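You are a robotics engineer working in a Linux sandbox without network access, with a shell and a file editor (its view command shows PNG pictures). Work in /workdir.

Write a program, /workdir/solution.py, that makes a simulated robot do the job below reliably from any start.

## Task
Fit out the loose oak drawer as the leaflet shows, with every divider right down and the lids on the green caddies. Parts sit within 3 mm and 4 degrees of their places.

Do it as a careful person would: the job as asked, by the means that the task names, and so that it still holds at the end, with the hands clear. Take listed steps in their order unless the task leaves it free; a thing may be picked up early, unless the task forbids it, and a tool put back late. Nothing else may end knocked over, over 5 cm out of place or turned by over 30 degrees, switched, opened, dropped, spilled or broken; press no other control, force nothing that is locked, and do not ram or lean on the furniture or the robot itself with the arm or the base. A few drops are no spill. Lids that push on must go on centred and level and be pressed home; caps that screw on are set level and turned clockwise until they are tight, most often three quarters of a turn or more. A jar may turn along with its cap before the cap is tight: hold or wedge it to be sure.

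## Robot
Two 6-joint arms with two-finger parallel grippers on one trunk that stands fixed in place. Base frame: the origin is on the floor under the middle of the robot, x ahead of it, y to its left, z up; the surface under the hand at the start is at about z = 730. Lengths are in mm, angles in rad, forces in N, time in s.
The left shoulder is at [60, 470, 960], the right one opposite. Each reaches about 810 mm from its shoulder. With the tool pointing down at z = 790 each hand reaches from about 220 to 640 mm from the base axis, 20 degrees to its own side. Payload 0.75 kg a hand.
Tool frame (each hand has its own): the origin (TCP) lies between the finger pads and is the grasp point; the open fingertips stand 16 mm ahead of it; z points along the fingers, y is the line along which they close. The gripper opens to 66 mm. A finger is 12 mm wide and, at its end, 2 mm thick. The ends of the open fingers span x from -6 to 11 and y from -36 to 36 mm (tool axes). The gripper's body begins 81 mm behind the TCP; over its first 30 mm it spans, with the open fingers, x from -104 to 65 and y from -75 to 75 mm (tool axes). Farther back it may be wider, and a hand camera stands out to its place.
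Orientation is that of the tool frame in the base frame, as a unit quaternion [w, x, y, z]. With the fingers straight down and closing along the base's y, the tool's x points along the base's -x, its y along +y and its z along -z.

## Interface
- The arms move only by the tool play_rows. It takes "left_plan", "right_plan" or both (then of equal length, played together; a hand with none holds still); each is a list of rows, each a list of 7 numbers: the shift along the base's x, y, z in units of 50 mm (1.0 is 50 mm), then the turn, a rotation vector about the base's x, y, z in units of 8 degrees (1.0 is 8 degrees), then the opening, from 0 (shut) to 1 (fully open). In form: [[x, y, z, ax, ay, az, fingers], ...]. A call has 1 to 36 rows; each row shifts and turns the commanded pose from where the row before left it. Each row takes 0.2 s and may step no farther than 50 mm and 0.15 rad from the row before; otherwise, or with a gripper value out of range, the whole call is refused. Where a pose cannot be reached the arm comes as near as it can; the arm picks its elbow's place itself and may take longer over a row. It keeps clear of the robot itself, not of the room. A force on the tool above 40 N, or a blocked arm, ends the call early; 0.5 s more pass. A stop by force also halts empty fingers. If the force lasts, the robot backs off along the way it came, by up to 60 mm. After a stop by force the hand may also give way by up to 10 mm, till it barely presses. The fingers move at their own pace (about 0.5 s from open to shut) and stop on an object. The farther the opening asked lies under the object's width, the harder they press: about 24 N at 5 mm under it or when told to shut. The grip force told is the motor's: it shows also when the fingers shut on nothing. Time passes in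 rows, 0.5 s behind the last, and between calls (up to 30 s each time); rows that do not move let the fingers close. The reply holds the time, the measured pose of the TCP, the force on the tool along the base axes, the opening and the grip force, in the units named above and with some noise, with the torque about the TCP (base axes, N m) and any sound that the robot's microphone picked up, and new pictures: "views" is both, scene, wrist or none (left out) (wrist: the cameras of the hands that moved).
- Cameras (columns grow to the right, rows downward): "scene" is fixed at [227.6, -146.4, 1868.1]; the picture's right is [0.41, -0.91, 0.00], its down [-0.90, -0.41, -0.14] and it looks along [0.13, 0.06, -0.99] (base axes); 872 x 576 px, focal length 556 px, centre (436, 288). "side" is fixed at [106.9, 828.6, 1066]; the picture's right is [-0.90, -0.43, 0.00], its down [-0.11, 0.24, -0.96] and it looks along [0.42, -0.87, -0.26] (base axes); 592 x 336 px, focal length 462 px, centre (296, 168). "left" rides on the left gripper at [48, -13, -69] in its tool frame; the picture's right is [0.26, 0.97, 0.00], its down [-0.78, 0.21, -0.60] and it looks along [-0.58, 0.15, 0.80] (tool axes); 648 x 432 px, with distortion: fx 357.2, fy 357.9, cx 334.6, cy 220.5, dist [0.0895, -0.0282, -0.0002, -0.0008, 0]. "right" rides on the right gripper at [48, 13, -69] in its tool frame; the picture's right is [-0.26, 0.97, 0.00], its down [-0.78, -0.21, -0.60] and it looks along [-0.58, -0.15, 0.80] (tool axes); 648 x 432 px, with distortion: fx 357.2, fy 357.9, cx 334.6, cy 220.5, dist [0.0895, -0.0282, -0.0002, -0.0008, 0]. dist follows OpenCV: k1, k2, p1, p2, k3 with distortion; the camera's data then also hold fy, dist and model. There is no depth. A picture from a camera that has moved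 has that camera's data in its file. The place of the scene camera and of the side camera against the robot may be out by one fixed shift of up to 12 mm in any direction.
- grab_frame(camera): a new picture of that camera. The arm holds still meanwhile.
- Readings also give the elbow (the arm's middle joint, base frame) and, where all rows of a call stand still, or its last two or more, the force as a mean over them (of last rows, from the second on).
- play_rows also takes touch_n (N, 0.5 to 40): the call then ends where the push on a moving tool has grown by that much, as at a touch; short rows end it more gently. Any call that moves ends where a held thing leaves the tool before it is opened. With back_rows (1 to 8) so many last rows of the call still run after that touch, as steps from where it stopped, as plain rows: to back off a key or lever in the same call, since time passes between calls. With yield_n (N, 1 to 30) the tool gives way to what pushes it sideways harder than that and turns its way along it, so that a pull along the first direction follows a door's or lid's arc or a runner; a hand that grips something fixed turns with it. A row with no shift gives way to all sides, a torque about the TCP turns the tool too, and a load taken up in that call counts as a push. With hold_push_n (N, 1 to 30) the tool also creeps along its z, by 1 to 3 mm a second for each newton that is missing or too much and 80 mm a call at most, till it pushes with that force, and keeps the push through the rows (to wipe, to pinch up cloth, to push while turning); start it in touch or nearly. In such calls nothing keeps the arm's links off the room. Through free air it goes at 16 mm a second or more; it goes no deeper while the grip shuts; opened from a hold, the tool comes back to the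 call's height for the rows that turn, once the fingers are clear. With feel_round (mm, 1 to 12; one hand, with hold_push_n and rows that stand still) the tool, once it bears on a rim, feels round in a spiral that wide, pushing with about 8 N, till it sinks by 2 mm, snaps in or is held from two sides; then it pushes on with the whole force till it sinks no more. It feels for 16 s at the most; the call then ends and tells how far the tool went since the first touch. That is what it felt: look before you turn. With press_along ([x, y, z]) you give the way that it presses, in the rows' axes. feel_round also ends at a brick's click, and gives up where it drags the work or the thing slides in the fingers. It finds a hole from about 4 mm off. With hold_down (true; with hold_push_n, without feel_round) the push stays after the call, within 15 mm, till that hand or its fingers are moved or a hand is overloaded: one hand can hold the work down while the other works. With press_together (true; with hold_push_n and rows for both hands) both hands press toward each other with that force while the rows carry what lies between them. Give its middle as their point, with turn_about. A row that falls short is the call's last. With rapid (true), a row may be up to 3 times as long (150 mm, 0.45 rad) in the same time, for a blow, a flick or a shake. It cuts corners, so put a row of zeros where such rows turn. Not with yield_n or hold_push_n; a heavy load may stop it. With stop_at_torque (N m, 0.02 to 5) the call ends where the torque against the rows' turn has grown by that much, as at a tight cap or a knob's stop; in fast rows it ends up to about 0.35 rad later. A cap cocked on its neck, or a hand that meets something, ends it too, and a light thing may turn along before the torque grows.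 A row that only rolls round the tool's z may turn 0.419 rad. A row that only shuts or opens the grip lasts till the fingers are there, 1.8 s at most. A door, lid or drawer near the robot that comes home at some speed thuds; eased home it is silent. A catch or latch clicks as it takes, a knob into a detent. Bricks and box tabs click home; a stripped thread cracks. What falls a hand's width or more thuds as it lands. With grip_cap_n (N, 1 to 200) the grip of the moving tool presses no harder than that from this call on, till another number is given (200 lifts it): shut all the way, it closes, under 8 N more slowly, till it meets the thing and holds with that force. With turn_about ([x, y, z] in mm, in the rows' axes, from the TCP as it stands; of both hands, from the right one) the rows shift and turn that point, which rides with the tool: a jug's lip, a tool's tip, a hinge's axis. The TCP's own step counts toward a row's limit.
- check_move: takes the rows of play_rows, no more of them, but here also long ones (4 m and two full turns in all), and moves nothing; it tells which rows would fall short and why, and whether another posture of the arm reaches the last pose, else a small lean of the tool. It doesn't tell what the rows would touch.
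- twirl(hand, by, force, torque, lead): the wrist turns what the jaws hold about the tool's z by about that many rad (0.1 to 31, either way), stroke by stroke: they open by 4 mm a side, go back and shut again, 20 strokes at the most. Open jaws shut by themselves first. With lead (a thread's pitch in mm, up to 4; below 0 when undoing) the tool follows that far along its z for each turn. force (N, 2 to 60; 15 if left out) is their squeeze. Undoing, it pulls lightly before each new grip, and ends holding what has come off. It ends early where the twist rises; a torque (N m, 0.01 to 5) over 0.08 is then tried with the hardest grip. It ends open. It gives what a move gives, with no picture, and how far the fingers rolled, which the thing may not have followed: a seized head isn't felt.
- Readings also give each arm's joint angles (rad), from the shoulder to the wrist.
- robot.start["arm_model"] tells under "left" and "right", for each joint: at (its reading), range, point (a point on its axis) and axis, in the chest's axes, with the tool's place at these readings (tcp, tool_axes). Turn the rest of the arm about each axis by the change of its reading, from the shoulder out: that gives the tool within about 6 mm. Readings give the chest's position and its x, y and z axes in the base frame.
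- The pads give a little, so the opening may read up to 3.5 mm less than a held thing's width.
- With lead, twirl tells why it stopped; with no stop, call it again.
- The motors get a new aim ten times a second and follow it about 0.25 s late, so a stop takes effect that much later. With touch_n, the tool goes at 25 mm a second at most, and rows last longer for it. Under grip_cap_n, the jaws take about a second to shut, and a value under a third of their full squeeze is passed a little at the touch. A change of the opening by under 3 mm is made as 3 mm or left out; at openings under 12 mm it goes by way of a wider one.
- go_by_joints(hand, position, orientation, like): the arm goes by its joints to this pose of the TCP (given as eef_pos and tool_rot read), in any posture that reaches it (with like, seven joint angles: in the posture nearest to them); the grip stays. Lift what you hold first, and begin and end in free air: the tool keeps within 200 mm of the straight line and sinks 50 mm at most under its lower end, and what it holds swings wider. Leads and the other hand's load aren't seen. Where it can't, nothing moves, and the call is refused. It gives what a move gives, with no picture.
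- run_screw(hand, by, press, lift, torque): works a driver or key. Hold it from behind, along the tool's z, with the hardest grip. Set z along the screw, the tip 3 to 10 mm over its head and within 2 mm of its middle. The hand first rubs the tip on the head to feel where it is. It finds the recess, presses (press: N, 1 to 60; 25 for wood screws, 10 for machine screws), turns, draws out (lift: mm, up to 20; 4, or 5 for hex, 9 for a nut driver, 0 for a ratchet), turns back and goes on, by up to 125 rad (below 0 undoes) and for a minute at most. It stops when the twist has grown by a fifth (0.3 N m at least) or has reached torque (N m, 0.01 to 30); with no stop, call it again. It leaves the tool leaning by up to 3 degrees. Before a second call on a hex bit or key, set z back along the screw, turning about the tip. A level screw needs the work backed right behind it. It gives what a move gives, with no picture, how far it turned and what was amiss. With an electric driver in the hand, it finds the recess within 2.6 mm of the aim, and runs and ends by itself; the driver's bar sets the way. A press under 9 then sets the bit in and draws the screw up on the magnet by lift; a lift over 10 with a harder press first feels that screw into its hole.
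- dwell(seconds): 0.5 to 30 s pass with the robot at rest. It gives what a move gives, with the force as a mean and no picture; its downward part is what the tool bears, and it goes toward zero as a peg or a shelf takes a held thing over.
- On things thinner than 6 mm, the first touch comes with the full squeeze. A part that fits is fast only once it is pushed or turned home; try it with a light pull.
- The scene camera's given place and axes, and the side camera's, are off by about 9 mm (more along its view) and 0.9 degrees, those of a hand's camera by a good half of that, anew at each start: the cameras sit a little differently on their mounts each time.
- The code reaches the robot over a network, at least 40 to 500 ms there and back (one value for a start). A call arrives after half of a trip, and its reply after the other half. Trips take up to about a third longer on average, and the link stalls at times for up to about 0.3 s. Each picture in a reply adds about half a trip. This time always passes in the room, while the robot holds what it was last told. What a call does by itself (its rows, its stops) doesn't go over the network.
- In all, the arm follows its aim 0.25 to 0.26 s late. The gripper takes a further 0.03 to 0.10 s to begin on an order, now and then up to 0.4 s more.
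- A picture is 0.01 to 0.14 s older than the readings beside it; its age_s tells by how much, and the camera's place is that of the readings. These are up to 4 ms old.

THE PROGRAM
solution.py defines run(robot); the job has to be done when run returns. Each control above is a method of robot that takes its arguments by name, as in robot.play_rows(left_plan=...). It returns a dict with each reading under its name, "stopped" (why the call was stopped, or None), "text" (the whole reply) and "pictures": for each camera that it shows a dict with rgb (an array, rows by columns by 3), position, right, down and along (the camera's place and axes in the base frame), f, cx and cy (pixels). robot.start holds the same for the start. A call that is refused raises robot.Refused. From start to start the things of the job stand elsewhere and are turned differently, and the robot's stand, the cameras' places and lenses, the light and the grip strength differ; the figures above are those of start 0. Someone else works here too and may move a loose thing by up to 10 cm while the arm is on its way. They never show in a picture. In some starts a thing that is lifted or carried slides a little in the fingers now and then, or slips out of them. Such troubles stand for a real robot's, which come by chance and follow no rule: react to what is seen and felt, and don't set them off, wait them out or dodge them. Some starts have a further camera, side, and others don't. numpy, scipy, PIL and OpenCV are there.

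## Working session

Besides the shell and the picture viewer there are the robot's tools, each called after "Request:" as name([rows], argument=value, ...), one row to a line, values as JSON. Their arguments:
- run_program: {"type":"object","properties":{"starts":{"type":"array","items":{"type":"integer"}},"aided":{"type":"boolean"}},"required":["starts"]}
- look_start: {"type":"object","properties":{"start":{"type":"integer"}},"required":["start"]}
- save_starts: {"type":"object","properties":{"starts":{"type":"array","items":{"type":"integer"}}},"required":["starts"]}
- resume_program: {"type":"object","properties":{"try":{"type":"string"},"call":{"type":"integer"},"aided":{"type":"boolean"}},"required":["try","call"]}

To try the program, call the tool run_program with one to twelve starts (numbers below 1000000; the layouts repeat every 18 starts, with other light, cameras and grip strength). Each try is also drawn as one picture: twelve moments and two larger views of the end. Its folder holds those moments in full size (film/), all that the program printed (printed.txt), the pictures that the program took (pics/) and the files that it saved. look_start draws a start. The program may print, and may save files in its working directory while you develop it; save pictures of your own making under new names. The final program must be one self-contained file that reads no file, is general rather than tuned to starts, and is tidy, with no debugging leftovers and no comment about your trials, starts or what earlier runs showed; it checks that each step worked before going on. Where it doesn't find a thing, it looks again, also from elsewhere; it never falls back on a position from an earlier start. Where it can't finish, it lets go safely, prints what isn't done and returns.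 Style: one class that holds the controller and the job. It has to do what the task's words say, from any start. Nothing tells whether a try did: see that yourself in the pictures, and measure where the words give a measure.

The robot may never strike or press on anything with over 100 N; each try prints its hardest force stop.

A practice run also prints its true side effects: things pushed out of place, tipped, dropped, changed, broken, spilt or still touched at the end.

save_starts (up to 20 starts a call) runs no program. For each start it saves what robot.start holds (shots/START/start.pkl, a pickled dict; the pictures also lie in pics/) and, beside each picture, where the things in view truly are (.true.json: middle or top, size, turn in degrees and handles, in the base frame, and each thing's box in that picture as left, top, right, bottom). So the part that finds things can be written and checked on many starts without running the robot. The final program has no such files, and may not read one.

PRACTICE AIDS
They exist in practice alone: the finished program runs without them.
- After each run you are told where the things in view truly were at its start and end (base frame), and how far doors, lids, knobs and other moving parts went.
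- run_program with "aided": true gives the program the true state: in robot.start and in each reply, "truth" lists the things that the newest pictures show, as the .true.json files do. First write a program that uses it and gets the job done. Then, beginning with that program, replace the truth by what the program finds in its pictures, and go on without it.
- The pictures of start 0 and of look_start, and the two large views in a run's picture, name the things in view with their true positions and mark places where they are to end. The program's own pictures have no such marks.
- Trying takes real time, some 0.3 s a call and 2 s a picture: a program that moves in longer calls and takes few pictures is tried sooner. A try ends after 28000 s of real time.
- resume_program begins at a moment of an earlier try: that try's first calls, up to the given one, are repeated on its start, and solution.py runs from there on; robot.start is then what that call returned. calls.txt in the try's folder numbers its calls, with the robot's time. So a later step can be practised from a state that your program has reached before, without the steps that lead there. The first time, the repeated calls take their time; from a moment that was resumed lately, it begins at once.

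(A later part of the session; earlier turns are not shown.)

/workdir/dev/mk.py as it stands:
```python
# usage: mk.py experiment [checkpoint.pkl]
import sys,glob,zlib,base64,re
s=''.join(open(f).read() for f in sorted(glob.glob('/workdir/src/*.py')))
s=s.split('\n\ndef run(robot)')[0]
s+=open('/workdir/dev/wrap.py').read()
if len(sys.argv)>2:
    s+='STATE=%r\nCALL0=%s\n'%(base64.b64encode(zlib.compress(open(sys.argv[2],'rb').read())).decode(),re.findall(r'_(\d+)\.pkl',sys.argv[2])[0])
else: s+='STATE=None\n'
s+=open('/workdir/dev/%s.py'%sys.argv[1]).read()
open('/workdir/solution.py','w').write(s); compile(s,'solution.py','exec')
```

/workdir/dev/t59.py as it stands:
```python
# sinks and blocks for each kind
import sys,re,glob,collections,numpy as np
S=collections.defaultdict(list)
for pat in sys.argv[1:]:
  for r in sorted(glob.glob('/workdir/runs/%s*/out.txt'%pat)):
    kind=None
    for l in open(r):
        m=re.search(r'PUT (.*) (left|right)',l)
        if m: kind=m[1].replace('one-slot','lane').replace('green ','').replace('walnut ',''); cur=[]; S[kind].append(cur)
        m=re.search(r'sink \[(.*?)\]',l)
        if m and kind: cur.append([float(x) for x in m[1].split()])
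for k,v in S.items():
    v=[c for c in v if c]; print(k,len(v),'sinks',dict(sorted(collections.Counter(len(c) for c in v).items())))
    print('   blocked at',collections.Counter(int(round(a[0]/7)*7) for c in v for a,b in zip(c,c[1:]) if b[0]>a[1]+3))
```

View /workdir/pics/a.png

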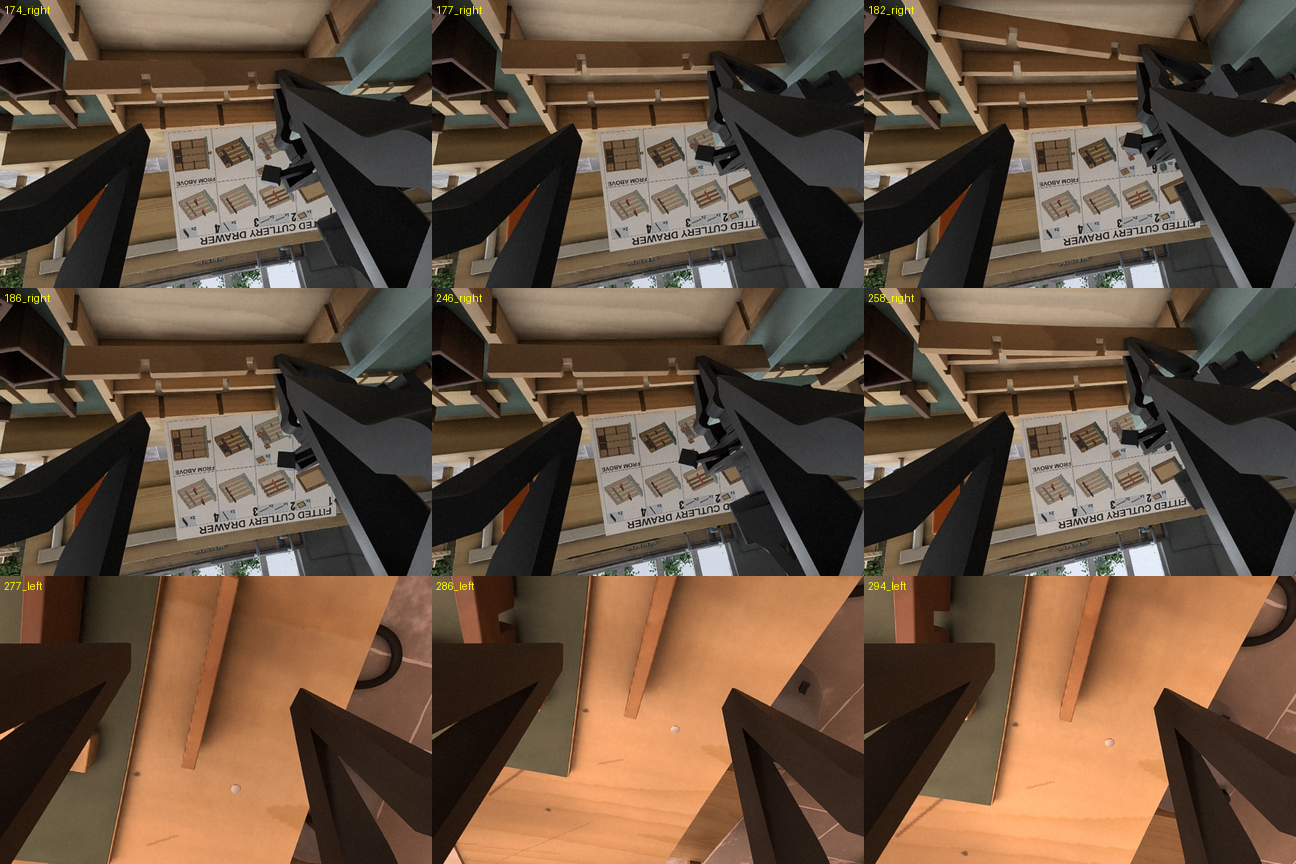

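```bash
cd /workdir && cat dev/t60.py; for r in 028 029 030; do timeout 60 python3 dev/t60.py 'lane|one|long' $r; done 2>&1 | cut -c1-220 | head -70; for r in 029 030; do timeout 60 python3 dev/t59.py $r; done | cut -c1-200
```

```text
# first sink of each try at the rim: where it started (est, true) and ended
import sys,re,glob,numpy as np
def nums(s): return np.array([float(x) for x in s.split()])
for pat in sys.argv[2:]:
  for r in sorted(glob.glob('/workdir/runs/%s*/out.txt'%pat)):
    kind=None; L=open(r).read().split('\n'); L=[l for l in L if re.search(r'PUT |sink|sunk|   est',l)]
    for i,l in enumerate(L):
        m=re.search(r'PUT (.*) (left|right)',l)
        if m: kind=m[1]; hand=m[2]
        m=re.search(r'^\[(\d+).*sink \[(.*?)\] from \[(.*?)\]',l)
        if m and re.search(sys.argv[1],kind) and nums(m[2])[0]>46 and i+2<len(L):
            b=re.search(r'est \[(.*?)\] TRUE \[(.*?)\]',L[i-1]); e=re.search(r'est \[(.*?)\] TRUE \[(.*?)\].*grip \[(.*?)\]',L[i+2]); s=re.search(r'sunk to \[(.*?)\]',L[i+1])
            if not(b and e and s): continue
            est=nums(e[1]); hi=est[2]+2.4*abs(est[3])*('lane' in kind or 'one' in kind)+2.3*abs(est[4])*('long' in kind)+.65*abs(est[4])*('short' in kind)
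            f=lambda v:' '.join('%4.1f'%x for x in v)
            print(r[14:25],m[1].rjust(3),kind[:4],hand[0],'r%.1f'%nums(m[2])[2],'from',f(nums(m[3])[[0,1,2,5]]),'| to',f(est),'| bias',f((nums(e[2])-est[:3])[:2]),'BLOCK' if hi>42.5 else '')
028_start34  68 one- r r2.0 from -0.7  0.6 49.0 -0.2 | to  1.0  3.5 40.9  1.6 -0.5 -0.1 | bias -1.0  1.0 BLOCK
028_start34  77 one- r r2.6 from -0.2 -0.1 49.2 -0.1 | to  0.1  0.3 34.8 -0.0 -0.2  0.0 | bias -0.1  0.2 
028_start34 126 lane r r2.0 from  0.3  1.5 49.9  0.0 | to -0.6 -0.3 36.8  0.0 -0.1  0.1 | bias  0.6 -0.2 
028_start34 175 lane r r2.0 from -0.8 -0.0 49.2  0.1 | to  0.7  0.6 34.9  0.4 -0.5 -0.2 | bias -0.7 -0.1 
028_start34 245 long r r2.0 from  0.6 -0.1 50.1 -0.3 | to -0.7  0.7 35.4 -0.0 -0.1  0.3 | bias  0.7 -1.2 
028_start44 113 one- l r2.0 from -1.2  0.8 48.4 -0.6 | to -0.2  0.6 29.3  6.4  0.2  0.0 | bias  0.2 -0.1 BLOCK
028_start44 150 one- l r2.0 from -0.7  1.8 42.9  0.0 | to  1.4  0.8 33.4  1.8 -0.3 -0.1 | bias -0.4 -0.3 
028_start44 198 lane l r2.0 from  0.6  0.2 49.4  0.1 | to -0.1 -0.4 34.0  1.7  0.1  0.1 | bias  0.5 -0.7 
028_start44 234 lane l r2.0 from -2.7  3.2 46.5 -0.2 | to  0.7  0.4 35.1  1.0 -0.0  0.4 | bias -0.2 -0.5 
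028_start44 282 long r r2.0 from -0.6 -1.2 48.8  0.1 | to  0.2  0.2 38.6 -0.0  0.1  0.1 | bias  1.6  0.2 
028_start49  84 one- r r2.0 from  0.8 -0.0 49.7 -0.1 | to  0.9  0.6 34.8 -1.4 -0.2 -0.3 | bias -0.9 -1.1 
028_start49 129 lane r r2.0 from  0.4  0.4 50.7 -0.2 | to  2.4 -2.8 39.0 -2.5 -0.2 -0.2 | bias  0.6 -1.7 BLOCK
028_start49 137 lane r r2.6 from -0.5 -0.6 51.0 -0.0 | to  2.9  2.8 41.3  2.0 -0.6 -1.0 | bias  1.1 -0.3 BLOCK
028_start49 147 lane r r3.1 from -0.3  0.2 54.3 -0.0 | to  2.1  2.9 45.5  0.1 -0.6  0.5 | bias  0.9 -0.4 BLOCK
028_start49 180 lane l r2.0 from -0.3  0.1 48.3 -0.0 | to  0.1  1.6 34.3  0.6 -0.3 -0.2 | bias -0.1 -1.1 
028_start49 230 long r r2.0 from  1.7 -1.6 49.6 -0.4 | to -1.0  0.5 34.7  0.2  1.5  0.0 | bias  1.0  0.0 
028_start53  52 one- l r2.0 from -4.9  2.4 46.9 -0.5 | to  0.1 -0.3 36.5 -0.4  0.1 -0.0 | bias -0.1 -0.2 
028_start53  83 lane l r2.0 from -1.2 -0.1 48.7 -0.0 | to -1.3  1.5 23.1  9.2  0.1 -0.2 | bias  0.3  0.0 BLOCK
028_start53 121 lane l r2.0 from  0.1 -0.1 49.7  0.2 | to  1.6  2.3 33.4  5.2 -0.2 -0.2 | bias -1.6 -0.8 BLOCK
028_start53 130 lane l r2.6 from  0.1 -0.1 50.4 -0.1 | to  0.9  0.0 41.9 -0.2 -0.3  0.3 | bias -0.9 -0.5 
028_start53 187 long r r2.0 from -0.7 -0.1 49.5 -0.2 | to -1.0 -0.4 34.6  0.7  0.2 -0.3 | bias  0.0 -0.1 
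029_start38  51 one- l r0.5 from -1.1 -0.2 50.3 -0.1 | to  0.2 -0.3 35.5 -2.1 -0.2  0.1 | bias -0.2 -0.2 
029_start38  88 lane l r0.5 from -0.4  0.3 50.2  0.2 | to  4.1 -4.1 42.9 -1.0 -1.4  0.6 | bias -0.1 -0.4 BLOCK
029_start38  95 lane l r1.1 from -0.5 -0.5 50.5  0.2 | to -0.6 -0.1 34.4  0.0 -0.5  0.1 | bias  0.6 -0.4 
029_start38 127 lane l r0.5 from -0.8  0.2 49.4  0.2 | to  0.7 -0.6 33.8  0.0 -0.3 -0.0 | bias -0.7 -0.9 
029_start38 161 long l r0.5 from  0.9 -0.9 53.2 -0.1 | to -0.7  1.2 32.0  0.4 -0.1 -0.1 | bias  0.7 -1.7 
029_start40  67 one- r r0.5 from -0.2  0.8 48.7  0.4 | to  1.1 -1.6 35.6  0.3  0.1 -0.4 | bias -1.1  1.1 
029_start40 156 lane l r0.5 from  1.1  0.2 50.5  0.2 | to  3.4 -1.0 45.2 -0.1 -0.8 -0.1 | bias  0.5 -1.1 BLOCK
029_start40 164 lane l r1.1 from  0.1 -1.1 54.2 -0.2 | to -0.1 -1.0 41.6 -1.2 -0.3 -0.0 | bias  0.0 -0.2 BLOCK
029_start40 172 lane l r1.7 from -0.5 -0.6 50.2 -0.2 | to -1.2  1.2 31.3  0.2  0.1 -0.1 | bias  0.0 -0.5 
029_start40 207 lane l r0.5 from -0.3  0.2 48.5  0.3 | to  1.5 -1.2 38.0 -2.7 -0.1 -0.0 | bias -0.7  0.4 BLOCK
029_start40 214 lane l r1.1 from -0.7  0.9 48.5  0.3 | to  0.6 -0.2 33.1 -0.1 -0.2 -0.1 | bias -0.8  0.4 
029_start40 266 long r r0.5 from -0.7 -1.1 48.6 -0.4 | to  0.1  0.1 36.5 -0.0 -0.4  0.0 | bias  0.3 -0.6 
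029_start45  56 one- l r0.5 from -1.1  1.4 45.1 -0.4 | to  2.8 -3.6 43.0 -1.0 -1.0  0.2 | bias -0.9  0.2 BLOCK
029_start45  64 one- l r1.1 from  0.4  0.1 48.6  0.5 | to -1.2  0.2 41.9 -0.7 -0.2 -0.1 | bias -2.0  0.2 BLOCK
029_start45  71 one- l r1.7 from  0.1 -0.0 48.0 -0.3 | to  0.3  1.4 31.6  0.2 -0.6  0.3 | bias -1.5 -1.0 
029_start45 120 lane r r0.5 from  0.7 -0.2 49.5 -0.2 | to  0.0  0.8 36.7  3.0 -0.4  0.0 | bias -0.2 -0.1 BLOCK
029_start45 128 lane r r1.1 from  0.1  1.1 48.1  0.2 | to  0.4  2.4 40.7  1.9 -0.3 -0.1 | bias  0.4 -0.6 BLOCK
029_start45 134 lane r r1.7 from -0.5  0.2 50.0  0.2 | to  0.1  1.0 37.5  0.9  0.3  0.0 | bias -0.3 -0.3 
029_start45 164 lane l r0.5 from -0.0 -0.3 49.8 -0.1 | to  0.7  0.5 34.6  2.5 -0.2  0.2 | bias -0.9 -0.3 
029_start45 214 long r r0.5 from -0.1  0.1 50.4 -0.3 | to -1.8 -0.1 33.6 -0.2 -0.7  0.2 | bias  0.2  0.5 
029_start52  71 one- r r0.5 from  0.5  0.5 48.5 -0.1 | to  2.0  0.8 40.5  1.9 -0.9 -0.9 | bias  0.0 -0.3 BLOCK
029_start52  79 one- r r1.1 from -1.7 -0.3 47.7  0.1 | to  1.2  1.8 44.1  0.0 -0.4 -0.2 | bias -0.2 -0.3 BLOCK
029_start52  87 one- r r1.7 from  0.0 -0.2 49.9 -0.1 | to  0.4 -0.4 33.6 -0.1  0.2 -0.2 | bias -0.4 -0.1 
029_start52 130 lane r r0.5 from -0.5 -0.7 49.7 -0.0 | to  1.7  0.6 39.7  2.5 -0.6 -0.7 | bias  1.3 -0.1 BLOCK
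029_start52 138 lane r r1.1 from  0.4  0.7 49.8 -0.1 | to -0.5  0.7 42.3  0.7 -0.2  0.3 | bias  1.5 -0.2 BLOCK
029_start52 146 lane r r1.7 from  1.3  0.5 49.8  0.0 | to -0.3  0.2 35.9  0.4  0.0  0.1 | bias  0.3  0.3 
029_start52 193 lane r r0.5 from  0.4  0.4 50.4 -0.1 | to  0.3 -0.6 34.8  0.2 -0.4 -0.1 | bias -0.3  0.1 
029_start52 239 long r r0.5 from -0.3  0.9 48.2  0.0 | to  0.0 -0.1 36.5  0.1 -0.6  0.1 | bias  1.0 -0.4 
030_start36  64 one- r r2.4 from  0.3 -0.8 48.9 -0.2 | to  0.0  0.3 37.7  2.0 -0.4 -0.1 | bias -3.0  1.2 
030_start36  71 one- r r3.0 from  0.2 -0.1 48.0 -0.1 | to -0.0 -0.1 37.0  2.3 -0.1 -0.2 | bias -3.0  0.6 BLOCK
030_start36  77 one- r r3.6 from -1.2  0.2 47.3  0.1 | to  0.3  1.3 39.1  1.8 -0.2 -0.1 | bias -2.3  0.2 BLOCK
030_start36  84 one- r r4.2 from -0.7 -0.2 46.7  0.0 | to -0.2  0.6 39.2  1.7 -0.3 -0.2 | bias -2.8  0.9 BLOCK
030_start36  95 one- r r2.4 from -2.2 -0.7 49.7  0.1 | to -0.1 -0.8 37.1  1.9 -0.2 -0.2 | bias -1.9  2.3 
030_start36 125 one- r r2.4 from  0.0 -0.2 49.7  0.0 | to -1.0 -0.6 36.9  2.4  0.0 -0.1 | bias -2.0  0.1 BLOCK
030_start36 133 one- r r3.0 from  0.4 -0.4 49.1  0.1 | to  0.5  0.2 37.4  2.4 -0.3 -0.4 | bias -1.5 -0.7 BLOCK
030_start36 140 one- r r3.6 from  0.2  0.1 51.1  0.2 | to -0.3 -0.7 32.2  0.1 -0.0 -0.5 | bias  0.3  0.2 
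030_start36 186 lane r r2.4 from -0.3 -0.3 49.2  0.2 | to -0.2 -1.1 36.7 -0.5 -0.3 -0.3 | bias  0.2  0.6 
030_start36 218 lane l r2.4 from  0.3 -0.2 50.1 -0.0 | to  1.4  1.0 34.2  0.8 -0.3 -0.2 | bias -1.4  0.5 
030_start36 268 long r r2.4 from -0.5 -1.2 49.4 -0.0 | to  0.3  2.2 38.9  0.4 -2.8  0.7 | bias -0.3  0.3 BLOCK
030_start36 275 long r r3.0 from  1.5  0.7 52.8 -0.2 | to -1.2 -1.3 35.2 -0.4  4.7  0.7 | bias  0.2 -0.2 BLOCK
030_start36 283 long r r3.6 from -0.0  0.4 50.8  0.1 | to -0.1 -0.1 35.3  0.2  0.6 -0.3 | bias  0.1 -0.4 
030_start37  48 one- l r2.4 from -0.2 -0.5 47.5  0.3 | to  1.4  1.0 36.5  1.2 -0.4  0.1 | bias -1.4 -0.5 
030_start37  97 lane l r2.4 from -1.8  3.5 44.8 -0.0 | to -0.2  1.3 36.5 -2.2 -0.1  0.3 | bias  0.5 -0.1 
030_start37 131 lane l r2.4 from  0.5 -1.1 50.8 -0.0 | to  0.7 -0.1 38.1 -0.5 -0.3  0.2 | bias -0.6 -0.2 
030_start37 176 long r r2.4 from  0.6 -0.9 50.2 -0.3 | to  0.6  0.4 35.6 -0.1 -0.2 -0.1 | bias  0.0  0.0 
030_start39  52 one- l r2.4 from -0.7 -0.5 49.8 -0.3 | to  1.5  1.8 35.7  3.7 -0.2 -0.2 | bias -1.5 -1.3 BLOCK
030_start39  59 one- l r3.0 from  3.9 -2.4 50.9  0.0 | to -1.2  3.1 32.9  5.2  0.4  0.6 | bias -0.8 -0.6 BLOCK
030_start39  67 one- l r3.6 from  0.5  2.8 51.8  0.6 | to  2.4 -1.0 38.3  3.2  0.1 -0.0 | bias -0.4  0.5 BLOCK
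030_start39  75 one- l r4.2 from  2.2  0.1 52.7 -0.2 | to  1.7  0.6 39.5 -2.0 -0.2  0.5 | bias -0.7 -0.1 BLOCK
lane divider 12 sinks {4: 4, 5: 3, 6: 5}
   blocked at Counter({49: 12, 21: 1})
long divider 4 sinks {4: 4}
   blocked at Counter()
short divider 8 sinks {4: 4, 5: 2, 6: 1, 7: 1}
   blocked at Counter({49: 5, 21: 3})
caddy 16 sinks {3: 1, 4: 11, 5: 3, 7: 1}
   blocked at Counter({35: 5, 49: 1})
lid 8 sinks {1: 8}
   blocked at Counter()
lane divider 12 sinks {4: 10, 9: 1, 15: 1}
   blocked at Counter({49: 13, 35: 1, 42: 1})
long divider 4 sinks {4: 2, 5: 1, 6: 1}
   blocked at Counter({49: 2, 21: 1})
short divider 9 sinks {1: 1, 3: 1, 4: 3, 5: 2, 6: 1, 7: 1}
   blocked at Counter({49: 6, 21: 1})
caddy 16 sinks {4: 16}
   blocked at Counter()
lid 8 sinks {1: 7, 3: 1}
   blocked at Counter({7: 1, 14: 1})
```

Request:
run_program(starts=[65,66,67,68], aided=false)

```text
start 65: the program ran to its end; ended at 1564 s after 559 calls; force stops 0; side effects: none; picture: runs/032_start65/film.png
truly, at the start (base frame, mm): lane divider middle [467.0, 275.0, 759.0], turned 0.0 degrees; one-slot divider middle [467.0, 165.0, 759.0], turned 0.0 degrees; lane divider middle [467.0, 220.0, 759.0], turned 0.0 degrees; long walnut divider middle [467.0, 330.0, 759.0], turned 0.0 degrees; short walnut divider middle [580.0, -315.0, 759.0], turned 0.0 degrees; short walnut divider middle [625.0, -468.0, 755.0], turned 55.0 degrees; painted caddy middle [373.0, -326.0, 768.0], turned 172.0 degrees; walnut caddy middle [302.0, -459.0, 768.0], turned -103.0 degrees; walnut caddy middle [527.0, -373.0, 768.0], turned 175.0 degrees; painted caddy middle [455.0, -407.0, 768.0], turned -93.0 degrees; caddy lid middle [412.0, -549.0, 754.0], turned -87.0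 degrees; caddy lid middle [533.0, -501.0, 754.0], turned -49.0 degrees; loose oak drawer middle [470.0, -75.0, 789.0], turned 180.0 degrees; drawer kit board middle [475.0, -90.0, 741.0], turned -90.0 degrees
truly, at the end (base frame, mm): lane divider middle [406.0, -95.0, 765.0], turned -90.0 degrees; one-slot divider middle [472.0, -95.0, 765.0], turned -90.0 degrees; lane divider middle [536.0, -96.0, 765.0], turned -90.0 degrees; long walnut divider middle [471.0, -169.0, 765.0], turned 180.0 degrees; short walnut divider middle [564.0, -66.0, 765.0], turned 180.0 degrees; short walnut divider middle [379.0, -65.0, 765.0], turned 0.0 degrees; painted caddy middle [372.0, -202.0, 778.0], turned 0.0 degrees; walnut caddy middle [437.0, -201.0, 778.0], turned 0.0 degrees; walnut caddy middle [502.0, -203.0, 778.0], turned -90.0 degrees; painted caddy middle [567.0, -203.0, 778.0], turned 180.0 degrees; caddy lid middle [372.0, -203.0, 815.0], turned -90.0 degrees; caddy lid middle [567.0, -204.0, 815.0], turned -90.0 degrees
truly, parts that move: way bar (green end pushed in: it drives in; red: o slides from -5 (shut) to 5 (open) mm: 5 at the start, 5 to 5 on the way, 5 at the end; electric cross screwdriver shaft turns from 0 (shut) to 360 (open) degrees: 0 at the start, 0 to 0 on the way, 0 at the end
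The drawer is fitted out.

start 66: the program ran to its end; ended at 1579 s after 592 calls; force stops 0; side effects: none; picture: runs/032_start66/film.png
truly, at the start (base frame, mm): lane divider middle [468.0, 275.0, 759.0], turned 0.0 degrees; one-slot divider middle [468.0, 165.0, 759.0], turned 0.0 degrees; lane divider middle [468.0, 220.0, 759.0], turned 0.0 degrees; long walnut divider middle [550.0, 365.0, 755.0], turned 32.0 degrees; short walnut divider middle [505.0, -296.0, 755.0], turned -144.0 degrees; short walnut divider middle [537.0, -382.0, 755.0], turned 76.0 degrees; painted caddy middle [355.0, -315.0, 768.0], turned -86.0 degrees; walnut caddy middle [501.0, -548.0, 768.0], turned -2.0 degrees; walnut caddy middle [624.0, -521.0, 768.0], turned -9.0 degrees; painted caddy middle [420.0, -413.0, 768.0], turned 169.0 degrees; caddy lid middle [395.0, -513.0, 754.0], turned -145.0 degrees; caddy lid middle [545.0, -475.0, 754.0], turned -82.0 degrees; loose oak drawer middle [470.0, -75.0, 789.0], turned 180.0 degrees; drawer kit board middle [475.0, -90.0, 741.0], turned -90.0 degrees
truly, at the end (base frame, mm): lane divider middle [405.0, -97.0, 765.0], turned -90.0 degrees; one-slot divider middle [470.0, -98.0, 765.0], turned -90.0 degrees; lane divider middle [535.0, -97.0, 765.0], turned -90.0 degrees; long walnut divider middle [470.0, -172.0, 765.0], turned 180.0 degrees; short walnut divider middle [378.0, -67.0, 765.0], turned 0.0 degrees; short walnut divider middle [562.0, -68.0, 765.0], turned 179.0 degrees; painted caddy middle [566.0, -205.0, 778.0], turned -90.0 degrees; walnut caddy middle [502.0, -206.0, 778.0], turned -180.0 degrees; walnut caddy middle [438.0, -205.0, 778.0], turned 0.0 degrees; painted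 caddy middle [372.0, -204.0, 778.0], turned -180.0 degrees; caddy lid middle [371.0, -205.0, 815.0], turned -90.0 degrees; caddy lid middle [565.0, -206.0, 815.0], turned 180.0 degrees
truly, parts that move: way bar (green end pushed in: it drives in; red: o slides from -5 (shut) to 5 (open) mm: 5 at the start, 5 to 5 on the way, 5 at the end; electric cross screwdriver shaft turns from 0 (shut) to 360 (open) degrees: 0 at the start, 0 to 0 on the way, 0 at the end
Trouble: the lane divider has turned too far in the left hand.
Trouble: the lane divider has turned too far in the left hand.
The drawer is fitted out.

start 67: the program ran to its end; ended at 1729 s after 537 calls; force stops 0; side effects: none; picture: runs/032_start67/film.png
truly, at the start (base frame, mm): lane divider middle [467.0, 275.0, 759.0], turned 0.0 degrees; one-slot divider middle [467.0, 165.0, 759.0], turned 0.0 degrees; lane divider middle [467.0, 220.0, 759.0], turned 0.0 degrees; long walnut divider middle [543.0, 389.0, 734.0], turned 1.0 degrees; short walnut divider middle [680.0, -303.0, 741.0], turned 90.0 degrees; short walnut divider middle [519.0, -374.0, 755.0], turned -83.0 degrees; painted caddy middle [326.0, -491.0, 768.0], turned -94.0 degrees; walnut caddy middle [298.0, -337.0, 768.0], turned 168.0 degrees; walnut caddy middle [389.0, -295.0, 768.0], turned 8.0 degrees; painted caddy middle [455.0, -407.0, 768.0], turned -93.0 degrees; caddy lid middle [430.0, -498.0, 754.0], turned -90.0 degrees; caddy lid middle [553.0, -464.0, 754.0], turned 91.0 degrees; loose oak drawer middle [470.0, -75.0, 789.0], turned 180.0 degrees; drawer kit board middle [475.0, -90.0, 741.0], turned -90.0 degrees
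truly, at the end (base frame, mm): lane divider middle [405.0, -80.0, 765.0], turned -86.0 degrees; one-slot divider middle [469.0, -75.0, 765.0], turned -86.0 degrees; lane divider middle [534.0, -70.0, 765.0], turned -86.0 degrees; long walnut divider middle [475.0, -148.0, 765.0], turned 4.0 degrees; short walnut divider middle [375.0, -52.0, 765.0], turned 4.0 degrees; short walnut divider middle [560.0, -39.0, 765.0], turned -176.0 degrees; painted caddy middle [573.0, -173.0, 778.0], turned -176.0 degrees; walnut caddy middle [444.0, -185.0, 778.0], turned -86.0 degrees; walnut caddy middle [508.0, -180.0, 778.0], turned -86.0 degrees; painted caddy middle [380.0, -189.0, 778.0], turned -176.0 degrees; caddy lid middle [379.0, -190.0, 815.0], turned -176.0 degrees; caddy lid middle [573.0, -173.0, 815.0], turned 4.0 degrees
truly, parts that move: way bar (green end pushed in: it drives in; red: o slides from -5 (shut) to 5 (open) mm: 5 at the start, 5 to 5 on the way, 5 at the end; electric cross screwdriver shaft turns from 0 (shut) to 360 (open) degrees: 0 at the start, 0 to 0 on the way, -0 at the end
Trouble: the left fingers have met something.
The drawer is fitted out.

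start 68: the program ran to its end; ended at 1787 s after 619 calls; force stops 0; side effects: none; picture: runs/032_start68/film.png
truly, at the start (base frame, mm): lane divider middle [468.0, 375.0, 759.0], turned 0.0 degrees; one-slot divider middle [468.0, 265.0, 759.0], turned 0.0 degrees; lane divider middle [468.0, 320.0, 759.0], turned 0.0 degrees; long walnut divider middle [468.0, 430.0, 759.0], turned 0.0 degrees; short walnut divider middle [635.0, -220.0, 755.0], turned -104.0 degrees; short walnut divider middle [580.0, -275.0, 759.0], turned 0.0 degrees; painted caddy middle [495.0, -372.0, 768.0], turned -163.0 degrees; walnut caddy middle [299.0, -396.0, 768.0], turned -110.0 degrees; walnut caddy middle [486.0, -211.0, 768.0], turned 2.0 degrees; painted caddy middle [646.0, -343.0, 768.0], turned 88.0 degrees; caddy lid middle [387.0, -380.0, 754.0], turned -8.0 degrees; caddy lid middle [571.0, -356.0, 754.0], turned -88.0 degrees; loose oak drawer middle [470.0, 25.0, 789.0], turned 180.0 degrees; drawer kit board middle [475.0, 10.0, 741.0], turned -90.0 degrees
truly, at the end (base frame, mm): lane divider middle [403.0, 3.0, 765.0], turned -90.0 degrees; one-slot divider middle [468.0, 3.0, 765.0], turned -90.0 degrees; lane divider middle [533.0, 3.0, 765.0], turned -90.0 degrees; long walnut divider middle [468.0, -71.0, 765.0], turned 0.0 degrees; short walnut divider middle [376.0, 33.0, 765.0], turned 0.0 degrees; short walnut divider middle [561.0, 33.0, 765.0], turned 180.0 degrees; painted caddy middle [564.0, -105.0, 778.0], turned -1.0 degrees; walnut caddy middle [434.0, -105.0, 778.0], turned 0.0 degrees; walnut caddy middle [499.0, -105.0, 778.0], turned 90.0 degrees; painted caddy middle [370.0, -105.0, 778.0], turned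 180.0 degrees; caddy lid middle [564.0, -105.0, 815.0], turned 89.0 degrees; caddy lid middle [370.0, -106.0, 815.0], turned -180.0 degrees
truly, parts that move: way bar (green end pushed in: it drives in; red: o slides from -5 (shut) to 5 (open) mm: 5 at the start, 5 to 5 on the way, 5 at the end; electric cross screwdriver shaft turns from 0 (shut) to 360 (open) degrees: 0 at the start, 0 to 0 on the way, 0 at the end
Trouble: the long divider has turned too far in the right hand.
The drawer is fitted out.
```

```bash
cd /workdir; cat dev/x0.py; sed -n 120,150p dev/wrap.py; python3 dev/mk.py x0 && echo built
```

```text
def main(d):
    if STATE: d.attempt(d.fill_all,d.finish) or d.do_job()
    else: d.do_job()
        class Fake:
            pass
        spy.start=dict(robot.start); spy.start['pictures']={h:dict(right=X,down=Y,along=Z,position=0*Z,rgb=np.zeros((4,4,3),np.uint8),f=1,cx=1,cy=1) for h in SIDE}
    d=Dev(spy); d.out=open('out.txt','w')
    if STATE: d.restore(STATE)
    try: main(d)
    except Exception:
        print(_tb.format_exc()[-120:]); d.note(_tb.format_exc())
    finally:
        d.note('end, real %.0f s, cpu %.0f s, MB %d'%(_tm.time()-t0,_tm.process_time(),__import__('resource').getrusage(0).ru_maxrss/1e3)); _pk.dump((dict(robot.start),spy.calls),open('calls.pkl','wb')); _pk.dump(d.lags,open('lags.pkl','wb'))
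built
```

Request:
run_program(starts=[66,61,68,62], aided=true)

```text
start 66: the program ran to its end; ended at 1210 s after 464 calls; force stops 0; side effects: none; picture: runs/033_start66/film.png
truly, at the start (base frame, mm): lane divider middle [468.0, 275.0, 759.0], turned 0.0 degrees; one-slot divider middle [468.0, 165.0, 759.0], turned 0.0 degrees; lane divider middle [468.0, 220.0, 759.0], turned 0.0 degrees; long walnut divider middle [550.0, 365.0, 755.0], turned 32.0 degrees; short walnut divider middle [505.0, -296.0, 755.0], turned -144.0 degrees; short walnut divider middle [537.0, -382.0, 755.0], turned 76.0 degrees; painted caddy middle [355.0, -315.0, 768.0], turned -86.0 degrees; walnut caddy middle [501.0, -548.0, 768.0], turned -2.0 degrees; walnut caddy middle [624.0, -521.0, 768.0], turned -9.0 degrees; painted caddy middle [420.0, -413.0, 768.0], turned 169.0 degrees; caddy lid middle [395.0, -513.0, 754.0], turned -145.0 degrees; caddy lid middle [545.0, -475.0, 754.0], turned -82.0 degrees; loose oak drawer middle [470.0, -75.0, 789.0], turned 180.0 degrees; drawer kit board middle [475.0, -90.0, 741.0], turned -90.0 degrees
truly, at the end (base frame, mm): lane divider middle [405.0, -97.0, 765.0], turned -90.0 degrees; one-slot divider middle [470.0, -98.0, 765.0], turned -90.0 degrees; lane divider middle [535.0, -98.0, 765.0], turned -90.0 degrees; long walnut divider middle [470.0, -172.0, 765.0], turned 180.0 degrees; short walnut divider middle [378.0, -67.0, 765.0], turned 1.0 degrees; short walnut divider middle [562.0, -68.0, 765.0], turned 179.0 degrees; painted caddy middle [372.0, -206.0, 778.0], turned -180.0 degrees; walnut caddy middle [501.0, -206.0, 778.0], turned -90.0 degrees; walnut caddy middle [437.0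, -206.0, 778.0], turned 0.0 degrees; painted caddy middle [568.0, -205.0, 778.0], turned 180.0 degrees; caddy lid middle [371.0, -207.0, 815.0], turned 90.0 degrees; caddy lid middle [568.0, -205.0, 815.0], turned 179.0 degrees
truly, parts that move: way bar (green end pushed in: it drives in; red: o slides from -5 (shut) to 5 (open) mm: 5 at the start, 5 to 5 on the way, 5 at the end; electric cross screwdriver shaft turns from 0 (shut) to 360 (open) degrees: 0 at the start, 0 to 0 on the way, 0 at the end
The drawer is fitted out.

start 61: the program ran to its end; ended at 1473 s after 585 calls; force stops 0; side effects: none; picture: runs/033_start61/film.png
truly, at the start (base frame, mm): lane divider middle [467.0, 275.0, 759.0], turned 0.0 degrees; one-slot divider middle [467.0, 165.0, 759.0], turned 0.0 degrees; lane divider middle [467.0, 220.0, 759.0], turned 0.0 degrees; long walnut divider middle [467.0, 330.0, 759.0], turned 0.0 degrees; short walnut divider middle [580.0, -315.0, 759.0], turned 0.0 degrees; short walnut divider middle [615.0, -444.0, 755.0], turned -110.0 degrees; painted caddy middle [529.0, -549.0, 768.0], turned 89.0 degrees; walnut caddy middle [496.0, -336.0, 768.0], turned -77.0 degrees; walnut caddy middle [381.0, -305.0, 768.0], turned 43.0 degrees; painted caddy middle [454.0, -427.0, 768.0], turned -137.0 degrees; caddy lid middle [344.0, -504.0, 754.0], turned 159.0 degrees; caddy lid middle [545.0, -475.0, 754.0], turned -82.0 degrees; loose oak drawer middle [470.0, -74.0, 789.0], turned -180.0 degrees; drawer kit board middle [475.0, -90.0, 741.0], turned -90.0 degrees; electric cross screwdriver middle [729.0, -317.0, 889.0], turned -90.0 degrees
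truly, at the end (base frame, mm): lane divider middle [406.0, -97.0, 765.0], turned -90.0 degrees; one-slot divider middle [471.0, -97.0, 765.0], turned -90.0 degrees; lane divider middle [536.0, -97.0, 765.0], turned -90.0 degrees; long walnut divider middle [471.0, -171.0, 765.0], turned 0.0 degrees; short walnut divider middle [378.0, -68.0, 765.0], turned 0.0 degrees; short walnut divider middle [563.0, -66.0, 765.0], turned 180.0 degrees; painted caddy middle [374.0, -203.0, 778.0], turned 90.0 degrees; walnut caddy middle [504.0, -203.0, 778.0], turned 0.0 degrees; walnut caddy middle [439.0, -202.0, 778.0], turned 90.0 degrees; painted caddy middle [569.0, -203.0, 778.0], turned -180.0 degrees; caddy lid middle [374.0, -203.0, 815.0], turned 180.0 degrees; caddy lid middle [569.0, -203.0, 815.0], turned -180.0 degrees
truly, parts that move: way bar (green end pushed in: it drives in; red: o slides from -5 (shut) to 5 (open) mm: 5 at the start, 5 to 5 on the way, 5 at the end; electric cross screwdriver shaft turns from 0 (shut) to 360 (open) degrees: 0 at the start, 0 to 0 on the way, 0 at the end
Trouble: the left arm was stopped: stopped in row 7 (left hand): the held thing left the tool; the commanded pose is now the measured one.
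Trouble: the left arm was stopped: stopped in row 7 (left hand): the held thing left the tool; the commanded pose is now the measured one.
The drawer is fitted out.

start 68: the program ran to its end; ended at 1523 s after 509 calls; force stops 0; side effects: none; picture: runs/033_start68/film.png
truly, at the start (base frame, mm): lane divider middle [468.0, 375.0, 759.0], turned 0.0 degrees; one-slot divider middle [468.0, 265.0, 759.0], turned 0.0 degrees; lane divider middle [468.0, 320.0, 759.0], turned 0.0 degrees; long walnut divider middle [468.0, 430.0, 759.0], turned 0.0 degrees; short walnut divider middle [635.0, -220.0, 755.0], turned -104.0 degrees; short walnut divider middle [580.0, -275.0, 759.0], turned 0.0 degrees; painted caddy middle [495.0, -372.0, 768.0], turned -163.0 degrees; walnut caddy middle [299.0, -396.0, 768.0], turned -110.0 degrees; walnut caddy middle [486.0, -211.0, 768.0], turned 2.0 degrees; painted caddy middle [646.0, -343.0, 768.0], turned 88.0 degrees; caddy lid middle [387.0, -380.0, 754.0], turned -8.0 degrees; caddy lid middle [571.0, -356.0, 754.0], turned -88.0 degrees; loose oak drawer middle [470.0, 25.0, 789.0], turned 180.0 degrees; drawer kit board middle [475.0, 10.0, 741.0], turned -90.0 degrees
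truly, at the end (base frame, mm): lane divider middle [403.0, 3.0, 765.0], turned -90.0 degrees; one-slot divider middle [468.0, 3.0, 765.0], turned -90.0 degrees; lane divider middle [533.0, 3.0, 765.0], turned -90.0 degrees; long walnut divider middle [468.0, -71.0, 765.0], turned 0.0 degrees; short walnut divider middle [376.0, 34.0, 765.0], turned 0.0 degrees; short walnut divider middle [560.0, 33.0, 765.0], turned 179.0 degrees; painted caddy middle [564.0, -106.0, 778.0], turned 0.0 degrees; walnut caddy middle [433.0, -104.0, 778.0], turned 0.0 degrees; walnut caddy middle [499.0, -105.0, 778.0], turned -90.0 degrees; painted caddy middle [370.0, -102.0, 778.0], turned 180.0 degrees; caddy lid middle [563.0, -106.0, 815.0], turned 90.0 degrees; caddy lid middle [370.0, -102.0, 815.0], turned 90.0 degrees
truly, parts that move: way bar (green end pushed in: it drives in; red: o slides from -5 (shut) to 5 (open) mm: 5 at the start, 5 to 5 on the way, 5 at the end; electric cross screwdriver shaft turns from 0 (shut) to 360 (open) degrees: 0 at the start, 0 to 0 on the way, 0 at the end
The drawer is fitted out.

start 62: the program ran to its end; ended at 1286 s after 495 calls; force stops 0; side effects: none; picture: runs/033_start62/film.png
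truly, at the start (base frame, mm): lane divider middle [517.0, 375.0, 759.0], turned 0.0 degrees; one-slot divider middle [517.0, 265.0, 759.0], turned 0.0 degrees; lane divider middle [517.0, 320.0, 759.0], turned 0.0 degrees; long walnut divider middle [454.0, 468.0, 755.0], turned -15.0 degrees; short walnut divider middle [623.0, -179.0, 755.0], turned 174.0 degrees; short walnut divider middle [630.0, -275.0, 759.0], turned 0.0 degrees; painted caddy middle [383.0, -269.0, 768.0], turned -41.0 degrees; walnut caddy middle [690.0, -340.0, 768.0], turned -128.0 degrees; walnut caddy middle [485.0, -231.0, 768.0], turned -116.0 degrees; painted caddy middle [562.0, -468.0, 765.0], turned 8.0 degrees; caddy lid middle [363.0, -384.0, 754.0], turned 25.0 degrees; caddy lid middle [588.0, -349.0, 754.0], turned 46.0 degrees; loose oak drawer middle [520.0, 25.0, 789.0], turned 180.0 degrees; drawer kit board middle [525.0, 10.0, 741.0], turned -90.0 degrees
truly, at the end (base frame, mm): lane divider middle [457.0, -19.0, 765.0], turned -92.0 degrees; one-slot divider middle [521.0, -22.0, 765.0], turned -92.0 degrees; lane divider middle [587.0, -24.0, 765.0], turned -92.0 degrees; long walnut divider middle [519.0, -96.0, 765.0], turned -2.0 degrees; short walnut divider middle [615.0, 5.0, 765.0], turned 178.0 degrees; short walnut divider middle [430.0, 11.0, 765.0], turned -1.0 degrees; painted caddy middle [614.0, -132.0, 778.0], turned 87.0 degrees; walnut caddy middle [486.0, -127.0, 778.0], turned 178.0 degrees; walnut caddy middle [549.0, -131.0, 778.0], turned 88.0 degrees; painted caddy middle [423.0, -124.0, 778.0], turned -2.0 degrees; caddy lid middle [423.0, -124.0, 815.0], turned -92.0 degrees; caddy lid middle [614.0, -133.0, 815.0], turned 87.0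 degrees
truly, parts that move: way bar (green end pushed in: it drives in; red: o slides from -5 (shut) to 5 (open) mm: 5 at the start, 5 to 5 on the way, 5 at the end; electric cross screwdriver shaft turns from 0 (shut) to 360 (open) degrees: 0 at the start, 0 to 0 on the way, 0 at the end
The drawer is fitted out.
```

```bash
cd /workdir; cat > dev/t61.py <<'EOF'
import glob,pickle,numpy as np,re,os
for r in sorted(glob.glob('/workdir/runs/0[23]*_start*')):
    if not os.path.exists(r+'/out.txt') or not os.path.exists(r+'/calls.pkl'): continue
    sl=re.findall(r'SLID (-?\d+)',open(r+'/out.txt').read())
    if not sl: continue
    st,calls=pickle.load(open(r+'/calls.pkl','rb'))
    tr=[]
    for q in [st]+[c[2] for c in calls]:
        for x in q.get('truth') or []:
            if x['name']=='loose oak drawer':
                p=(*x['centre'][:2],x['yaw']%360-180)
                if not tr or np.abs(np.subtract(p,tr[-1])).max()>6: tr.append(p)
                last=p
    print(r[14:],sl,' -> '.join('%.0f,%.0f,%.0f'%tuple(np.subtract(p,tr[0])) for p in tr[1:]),'| end %.0f mm'%np.hypot(*np.subtract(last,tr[0])[:2]))
EOF
timeout 500 python3 dev/t61.py; timeout 60 python3 dev/t59.py 033; grep -h TROUBLE runs/033*/out.txt | cut -c1-200
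```

```text
023_start19 ['124', '-31', '-89'] -121,5,1 -> -96,1,1 -> -18,13,4 -> -1,14,5 | end 14 mm
023_start21 ['45', '-47'] -36,-7,-2 -> -48,-8,-2 -> -9,1,0 -> 3,3,0 | end 6 mm
024_start23 ['124', '-122'] -122,-8,-3 -> -9,3,-1 -> 0,4,-1 | end 4 mm
025_start22 ['120', '-121'] -114,-8,-2 -> -121,-8,-2 -> -11,6,0 -> 3,8,0 | end 8 mm
025_start27 ['130'] -123,-10,-3 -> -133,-9,-3 -> -20,16,2 -> -8,21,2 | end 22 mm
025_start28 ['130', '-130'] -119,-12,-5 -> -129,-12,-5 -> -12,-5,-4 -> 8,-5,-4 | end 9 mm
026_start26 ['116', '-34'] -111,-6,-3 -> -121,-6,-3 -> -99,-9,-3 -> -86,-9,-2 | end 84 mm
026_start29 ['50', '44', '-91'] -10,14,-3 -> -15,22,-5 -> -2,21,-4 -> 11,18,-3 -> -38,17,-4 -> -45,16,-4 -> -76,22,-2 -> -91,22,-2 -> -14,33,0 -> 8,34,1 | end 35 mm
028_start34 ['120', '-126'] -114,-9,-2 -> -125,-9,-2 -> -9,5,-1 -> 6,6,0 | end 8 mm
028_start44 ['120', '-33', '-86'] -107,-13,-4 -> -122,-12,-4 -> -101,-9,-4 -> -85,-7,-3 -> -13,-19,-4 -> 4,-21,-4 | end 21 mm
028_start49 ['81', '-77'] -76,-7,-2 -> -12,1,-1 -> 5,2,-1 | end 7 mm
029_start40 ['120', '-119'] -112,-7,-2 -> -123,-8,-2 -> -9,8,2 -> 3,10,3 | end 11 mm
029_start45 ['131', '-126'] -126,-13,-2 -> -12,5,0 -> -1,7,0 | end 7 mm
029_start52 ['130', '-127'] -125,-6,-2 -> -11,7,1 -> 6,8,1 | end 10 mm
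030_start37 ['130', '-46', '-88'] -118,8,2 -> -134,7,2 -> -108,5,4 -> -89,6,4 -> -18,22,6 -> 1,23,6 | end 23 mm
030_start39 ['69', '-72'] -57,-11,-3 -> -71,-11,-4 -> -12,-4,-3 -> 2,-3,-3 | end 4 mm
030_start41 ['119', '-114'] -116,-10,-2 -> -7,3,1 -> 3,3,1 | end 4 mm
033_start62 ['120', '-36', '-88'] -110,-8,-3 -> -125,-8,-3 -> -100,-10,-2 -> -87,-10,-2 -> -13,-22,-2 -> 3,-24,-2 | end 24 mm
lane divider 12 sinks {3: 1, 4: 8, 5: 2, 6: 1}
   blocked at Counter({21: 2, 49: 2})
long divider 4 sinks {4: 2, 5: 1, 7: 1}
   blocked at Counter({49: 3, 35: 1})
short divider 8 sinks {3: 1, 4: 4, 5: 2, 6: 1}
   blocked at Counter({49: 4})
caddy 16 sinks {3: 1, 4: 14, 5: 1}
   blocked at Counter({35: 1})
lid 8 sinks {1: 8}
   blocked at Counter()
[142 t437] TROUBLE the left arm was stopped: stopped in row 7 (left hand): the held thing left the tool; the commanded pose is now the measured one @ fill_all fill fill take move
[238 t702] TROUBLE the left arm was stopped: stopped in row 7 (left hand): the held thing left the tool; the commanded pose is now the measured one @ fill_all fill fill take move
```

```bash
cd /workdir && python3 - <<'EOF'
import json,glob
f=sorted(glob.glob('shots/0/**/*.true.json',recursive=True)); print(f)
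d=json.load(open([x for x in f if 'scene' in x][0]))
d=d if isinstance(d,list) else d.get('things',d)
for x in d[:20]: print(json.dumps(x)[:330])
EOF
```

```text
['shots/0/pics/000_left.true.json', 'shots/0/pics/000_right.true.json', 'shots/0/pics/000_scene.true.json', 'shots/0/pics/000_side.true.json']
{"name": "lane divider", "centre": [467.0, 275.0, 759.0], "size": [278.0, 8.0, 32.0], "yaw": 0.0, "tilt": 0, "foot_top_z": [743.0, 775.0], "box": [262, 135, 317, 231]}
{"name": "one-slot divider", "centre": [498.0, 128.0, 755.0], "size": [278.0, 8.0, 32.0], "yaw": -174.0, "tilt": 0, "foot_top_z": [739.0, 771.0], "box": [340, 120, 390, 248]}
{"name": "lane divider", "centre": [467.0, 220.0, 759.0], "size": [278.0, 8.0, 32.0], "yaw": 0.0, "tilt": 0, "foot_top_z": [743.0, 775.0], "box": [286, 117, 350, 241]}
{"name": "long walnut divider", "centre": [545.0, 362.0, 755.0], "size": [260.0, 8.0, 32.0], "yaw": -150.0, "tilt": 0, "foot_top_z": [739.0, 771.0], "box": [267, 60, 279, 129]}
{"name": "short walnut divider", "centre": [580.0, -315.0, 759.0], "size": [75.0, 8.0, 32.0], "yaw": 0.0, "tilt": 0, "foot_top_z": [743.0, 775.0], "box": [569, 214, 590, 251]}
{"name": "short walnut divider", "centre": [605.0, -461.0, 755.0], "size": [75.0, 8.0, 32.0], "yaw": -97.0, "tilt": 0, "foot_top_z": [739.0, 771.0], "box": [630, 238, 670, 263]}
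{"name": "painted caddy", "centre": [355.0, -452.0, 768.0], "size": [54.0, 54.0, 58.0], "yaw": -87.0, "tilt": 0, "foot_top_z": [739.0, 797.0], "box": [581, 344, 624, 380]}
{"name": "walnut caddy", "centre": [352.0, -531.0, 768.0], "size": [54.0, 54.0, 58.0], "yaw": 116.0, "tilt": 0, "foot_top_z": [739.0, 797.0], "box": [620, 365, 660, 395]}
{"name": "walnut caddy", "centre": [421.0, -309.0, 768.0], "size": [54.0, 54.0, 58.0], "yaw": 156.0, "tilt": 0, "foot_top_z": [739.0, 797.0], "box": [526, 281, 570, 322]}
{"name": "painted caddy", "centre": [324.0, -367.0, 768.0], "size": [54.0, 54.0, 58.0], "yaw": -99.0, "tilt": 0, "foot_top_z": [739.0, 797.0], "box": [535, 339, 578, 378]}
{"name": "caddy lid", "centre": [430.0, -498.0, 754.0], "size": [54.0, 54.0, 31.0], "yaw": -90.0, "tilt": 0, "foot_top_z": [739.0, 770.0], "box": [617, 319, 652, 355]}
{"name": "caddy lid", "centre": [545.0, -475.0, 754.0], "size": [54.0, 54.0, 31.0], "yaw": -82.0, "tilt": 0, "foot_top_z": [739.0, 770.0], "box": [628, 264, 661, 297]}
{"name": "loose oak drawer", "centre": [470.0, -75.0, 789.0], "size": [294.0, 341.0, 100.0], "yaw": 180.0, "tilt": 0, "foot_top_z": [739.0, 839.0], "box": [351, 129, 556, 325]}
{"name": "drawer kit board", "centre": [475.0, -90.0, 741.0], "size": [920.0, 380.0, 23.0], "yaw": -90.0, "tilt": 0, "foot_top_z": [730.0, 753.0], "box": [219, 75, 697, 414]}
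```

```bash
cd /workdir && cat > dev/t62.py <<'EOF'
# final offsets of caddies and lids in the drawer's frame, from the truth (frame fitted to drawer + dividers)
import glob,pickle,numpy as np,re,os,sys
np.set_printoptions(precision=1,suppress=True,linewidth=200)
ALL=[]
for r in sorted(sum([glob.glob('/workdir/runs/%s_start*'%p) for p in sys.argv[1:]],[])):
    if not os.path.exists(r+'/calls.pkl') or 'fitted out' not in open(r+'/printed.txt').read(): continue
    if not os.path.exists(r+'/last.pkl'):
        st,calls=pickle.load(open(r+'/calls.pkl','rb'))
        pickle.dump([c[2]['truth'] for c in calls if c[2].get('truth') and len(c[2]['truth'])>=13][-1],open(r+'/last.pkl','wb'))
    T=pickle.load(open(r+'/last.pkl','rb'))
    dr=[x for x in T if x['name']=='loose oak drawer'][0]; a=np.radians(dr['yaw']-180); R=lambda a:np.array([[np.cos(a),-np.sin(a)],[np.sin(a),np.cos(a)]])
    o=np.array(dr['centre'][:2])-R(a)@[0,23.5]
    nom=np.array([[0,23.5],[0,0],[65,0],[-65,0],[0,-74],[92.5,30],[-92.5,30]])
    P=np.array([x['centre'][:2] for x in T if 'divider' in x['name'] or x is dr]); L=(P-o)@R(a)
    N=nom[np.linalg.norm(L[:,None]-nom,axis=2).argmin(1)]; w=np.array([4. if x is dr else 1 for x in T if 'divider' in x['name'] or x is dr])
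    A=np.concatenate([[[1,0,-n[1]],[0,1,n[0]]] for n in N]+[[[0,0,100]]]); W=np.r_[np.repeat(w,2),2]**.5
    s=np.linalg.lstsq(A*W[:,None],np.r_[(L-N).ravel(),0]*W,rcond=None)[0]; o=o+R(a)@s[:2]; a+=s[2]
    out={}
    for x in T:
        if 'caddy' in x['name']:
            l=(np.array(x['centre'][:2])-o)@R(a); k=int(np.abs(l[0]-np.array([-97.5,-32.5,32.5,97.5])).argmin())
            out[('lid' if 'lid' in x['name'] else 'cad',k)]=np.r_[l-[-97.5+65*k,-106.5],(x['yaw']-np.degrees(a)+45)%90-45]
    if len(out)==6:
        ALL.append([out[k] for k in sorted(out)]); print(r[14:],' '.join('%4.1f,%4.1f'%tuple(out[k][:2]) +' |' for k in sorted(out)),'lid dist',np.array([np.hypot(*out['lid',k][:2]) for k in (0,3)]))
A=np.array(ALL); print('mean',A.mean(0).round(1).tolist()); print('sd',A.std(0).round(1).tolist()); print('max yaw',np.abs(A[...,2]).max(0)); print('lid-caddy',(A[:,4:]-A[:,[0,3]]).mean((0,1)),(A[:,4:]-A[:,[0,3]]).std((0,1)))
EOF
timeout 550 python3 dev/t62.py '02[3-9]' '03?'
```

```text
023_start18 -0.4, 1.7 | -1.4,-1.3 | -0.4, 0.7 | -1.4, 0.7 | -0.4, 1.7 | -2.4, 0.7 | lid dist [1.8 2.5]
023_start19 -1.5, 1.2 | -1.4,-0.6 | -1.2,-1.5 |  0.3, 1.5 | -1.5, 1.2 |  0.2, 0.5 | lid dist [1.9 0.6]Traceback (most recent call last):
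  File "/workdir/dev/t62.py", line 11, in <module>
    dr=[x for x in T if x['name']=='loose oak drawer'][0]; a=np.radians(dr['yaw']-180); R=lambda a:np.array([[np.cos(a),-np.sin(a)],[np.sin(a),np.cos(a)]])
       ~~~~~~~~~~~~~~~~~~~~~~~~~~~~~~~~~~~~~~~~~~~~~~~^^^
IndexError: list index out of range
```

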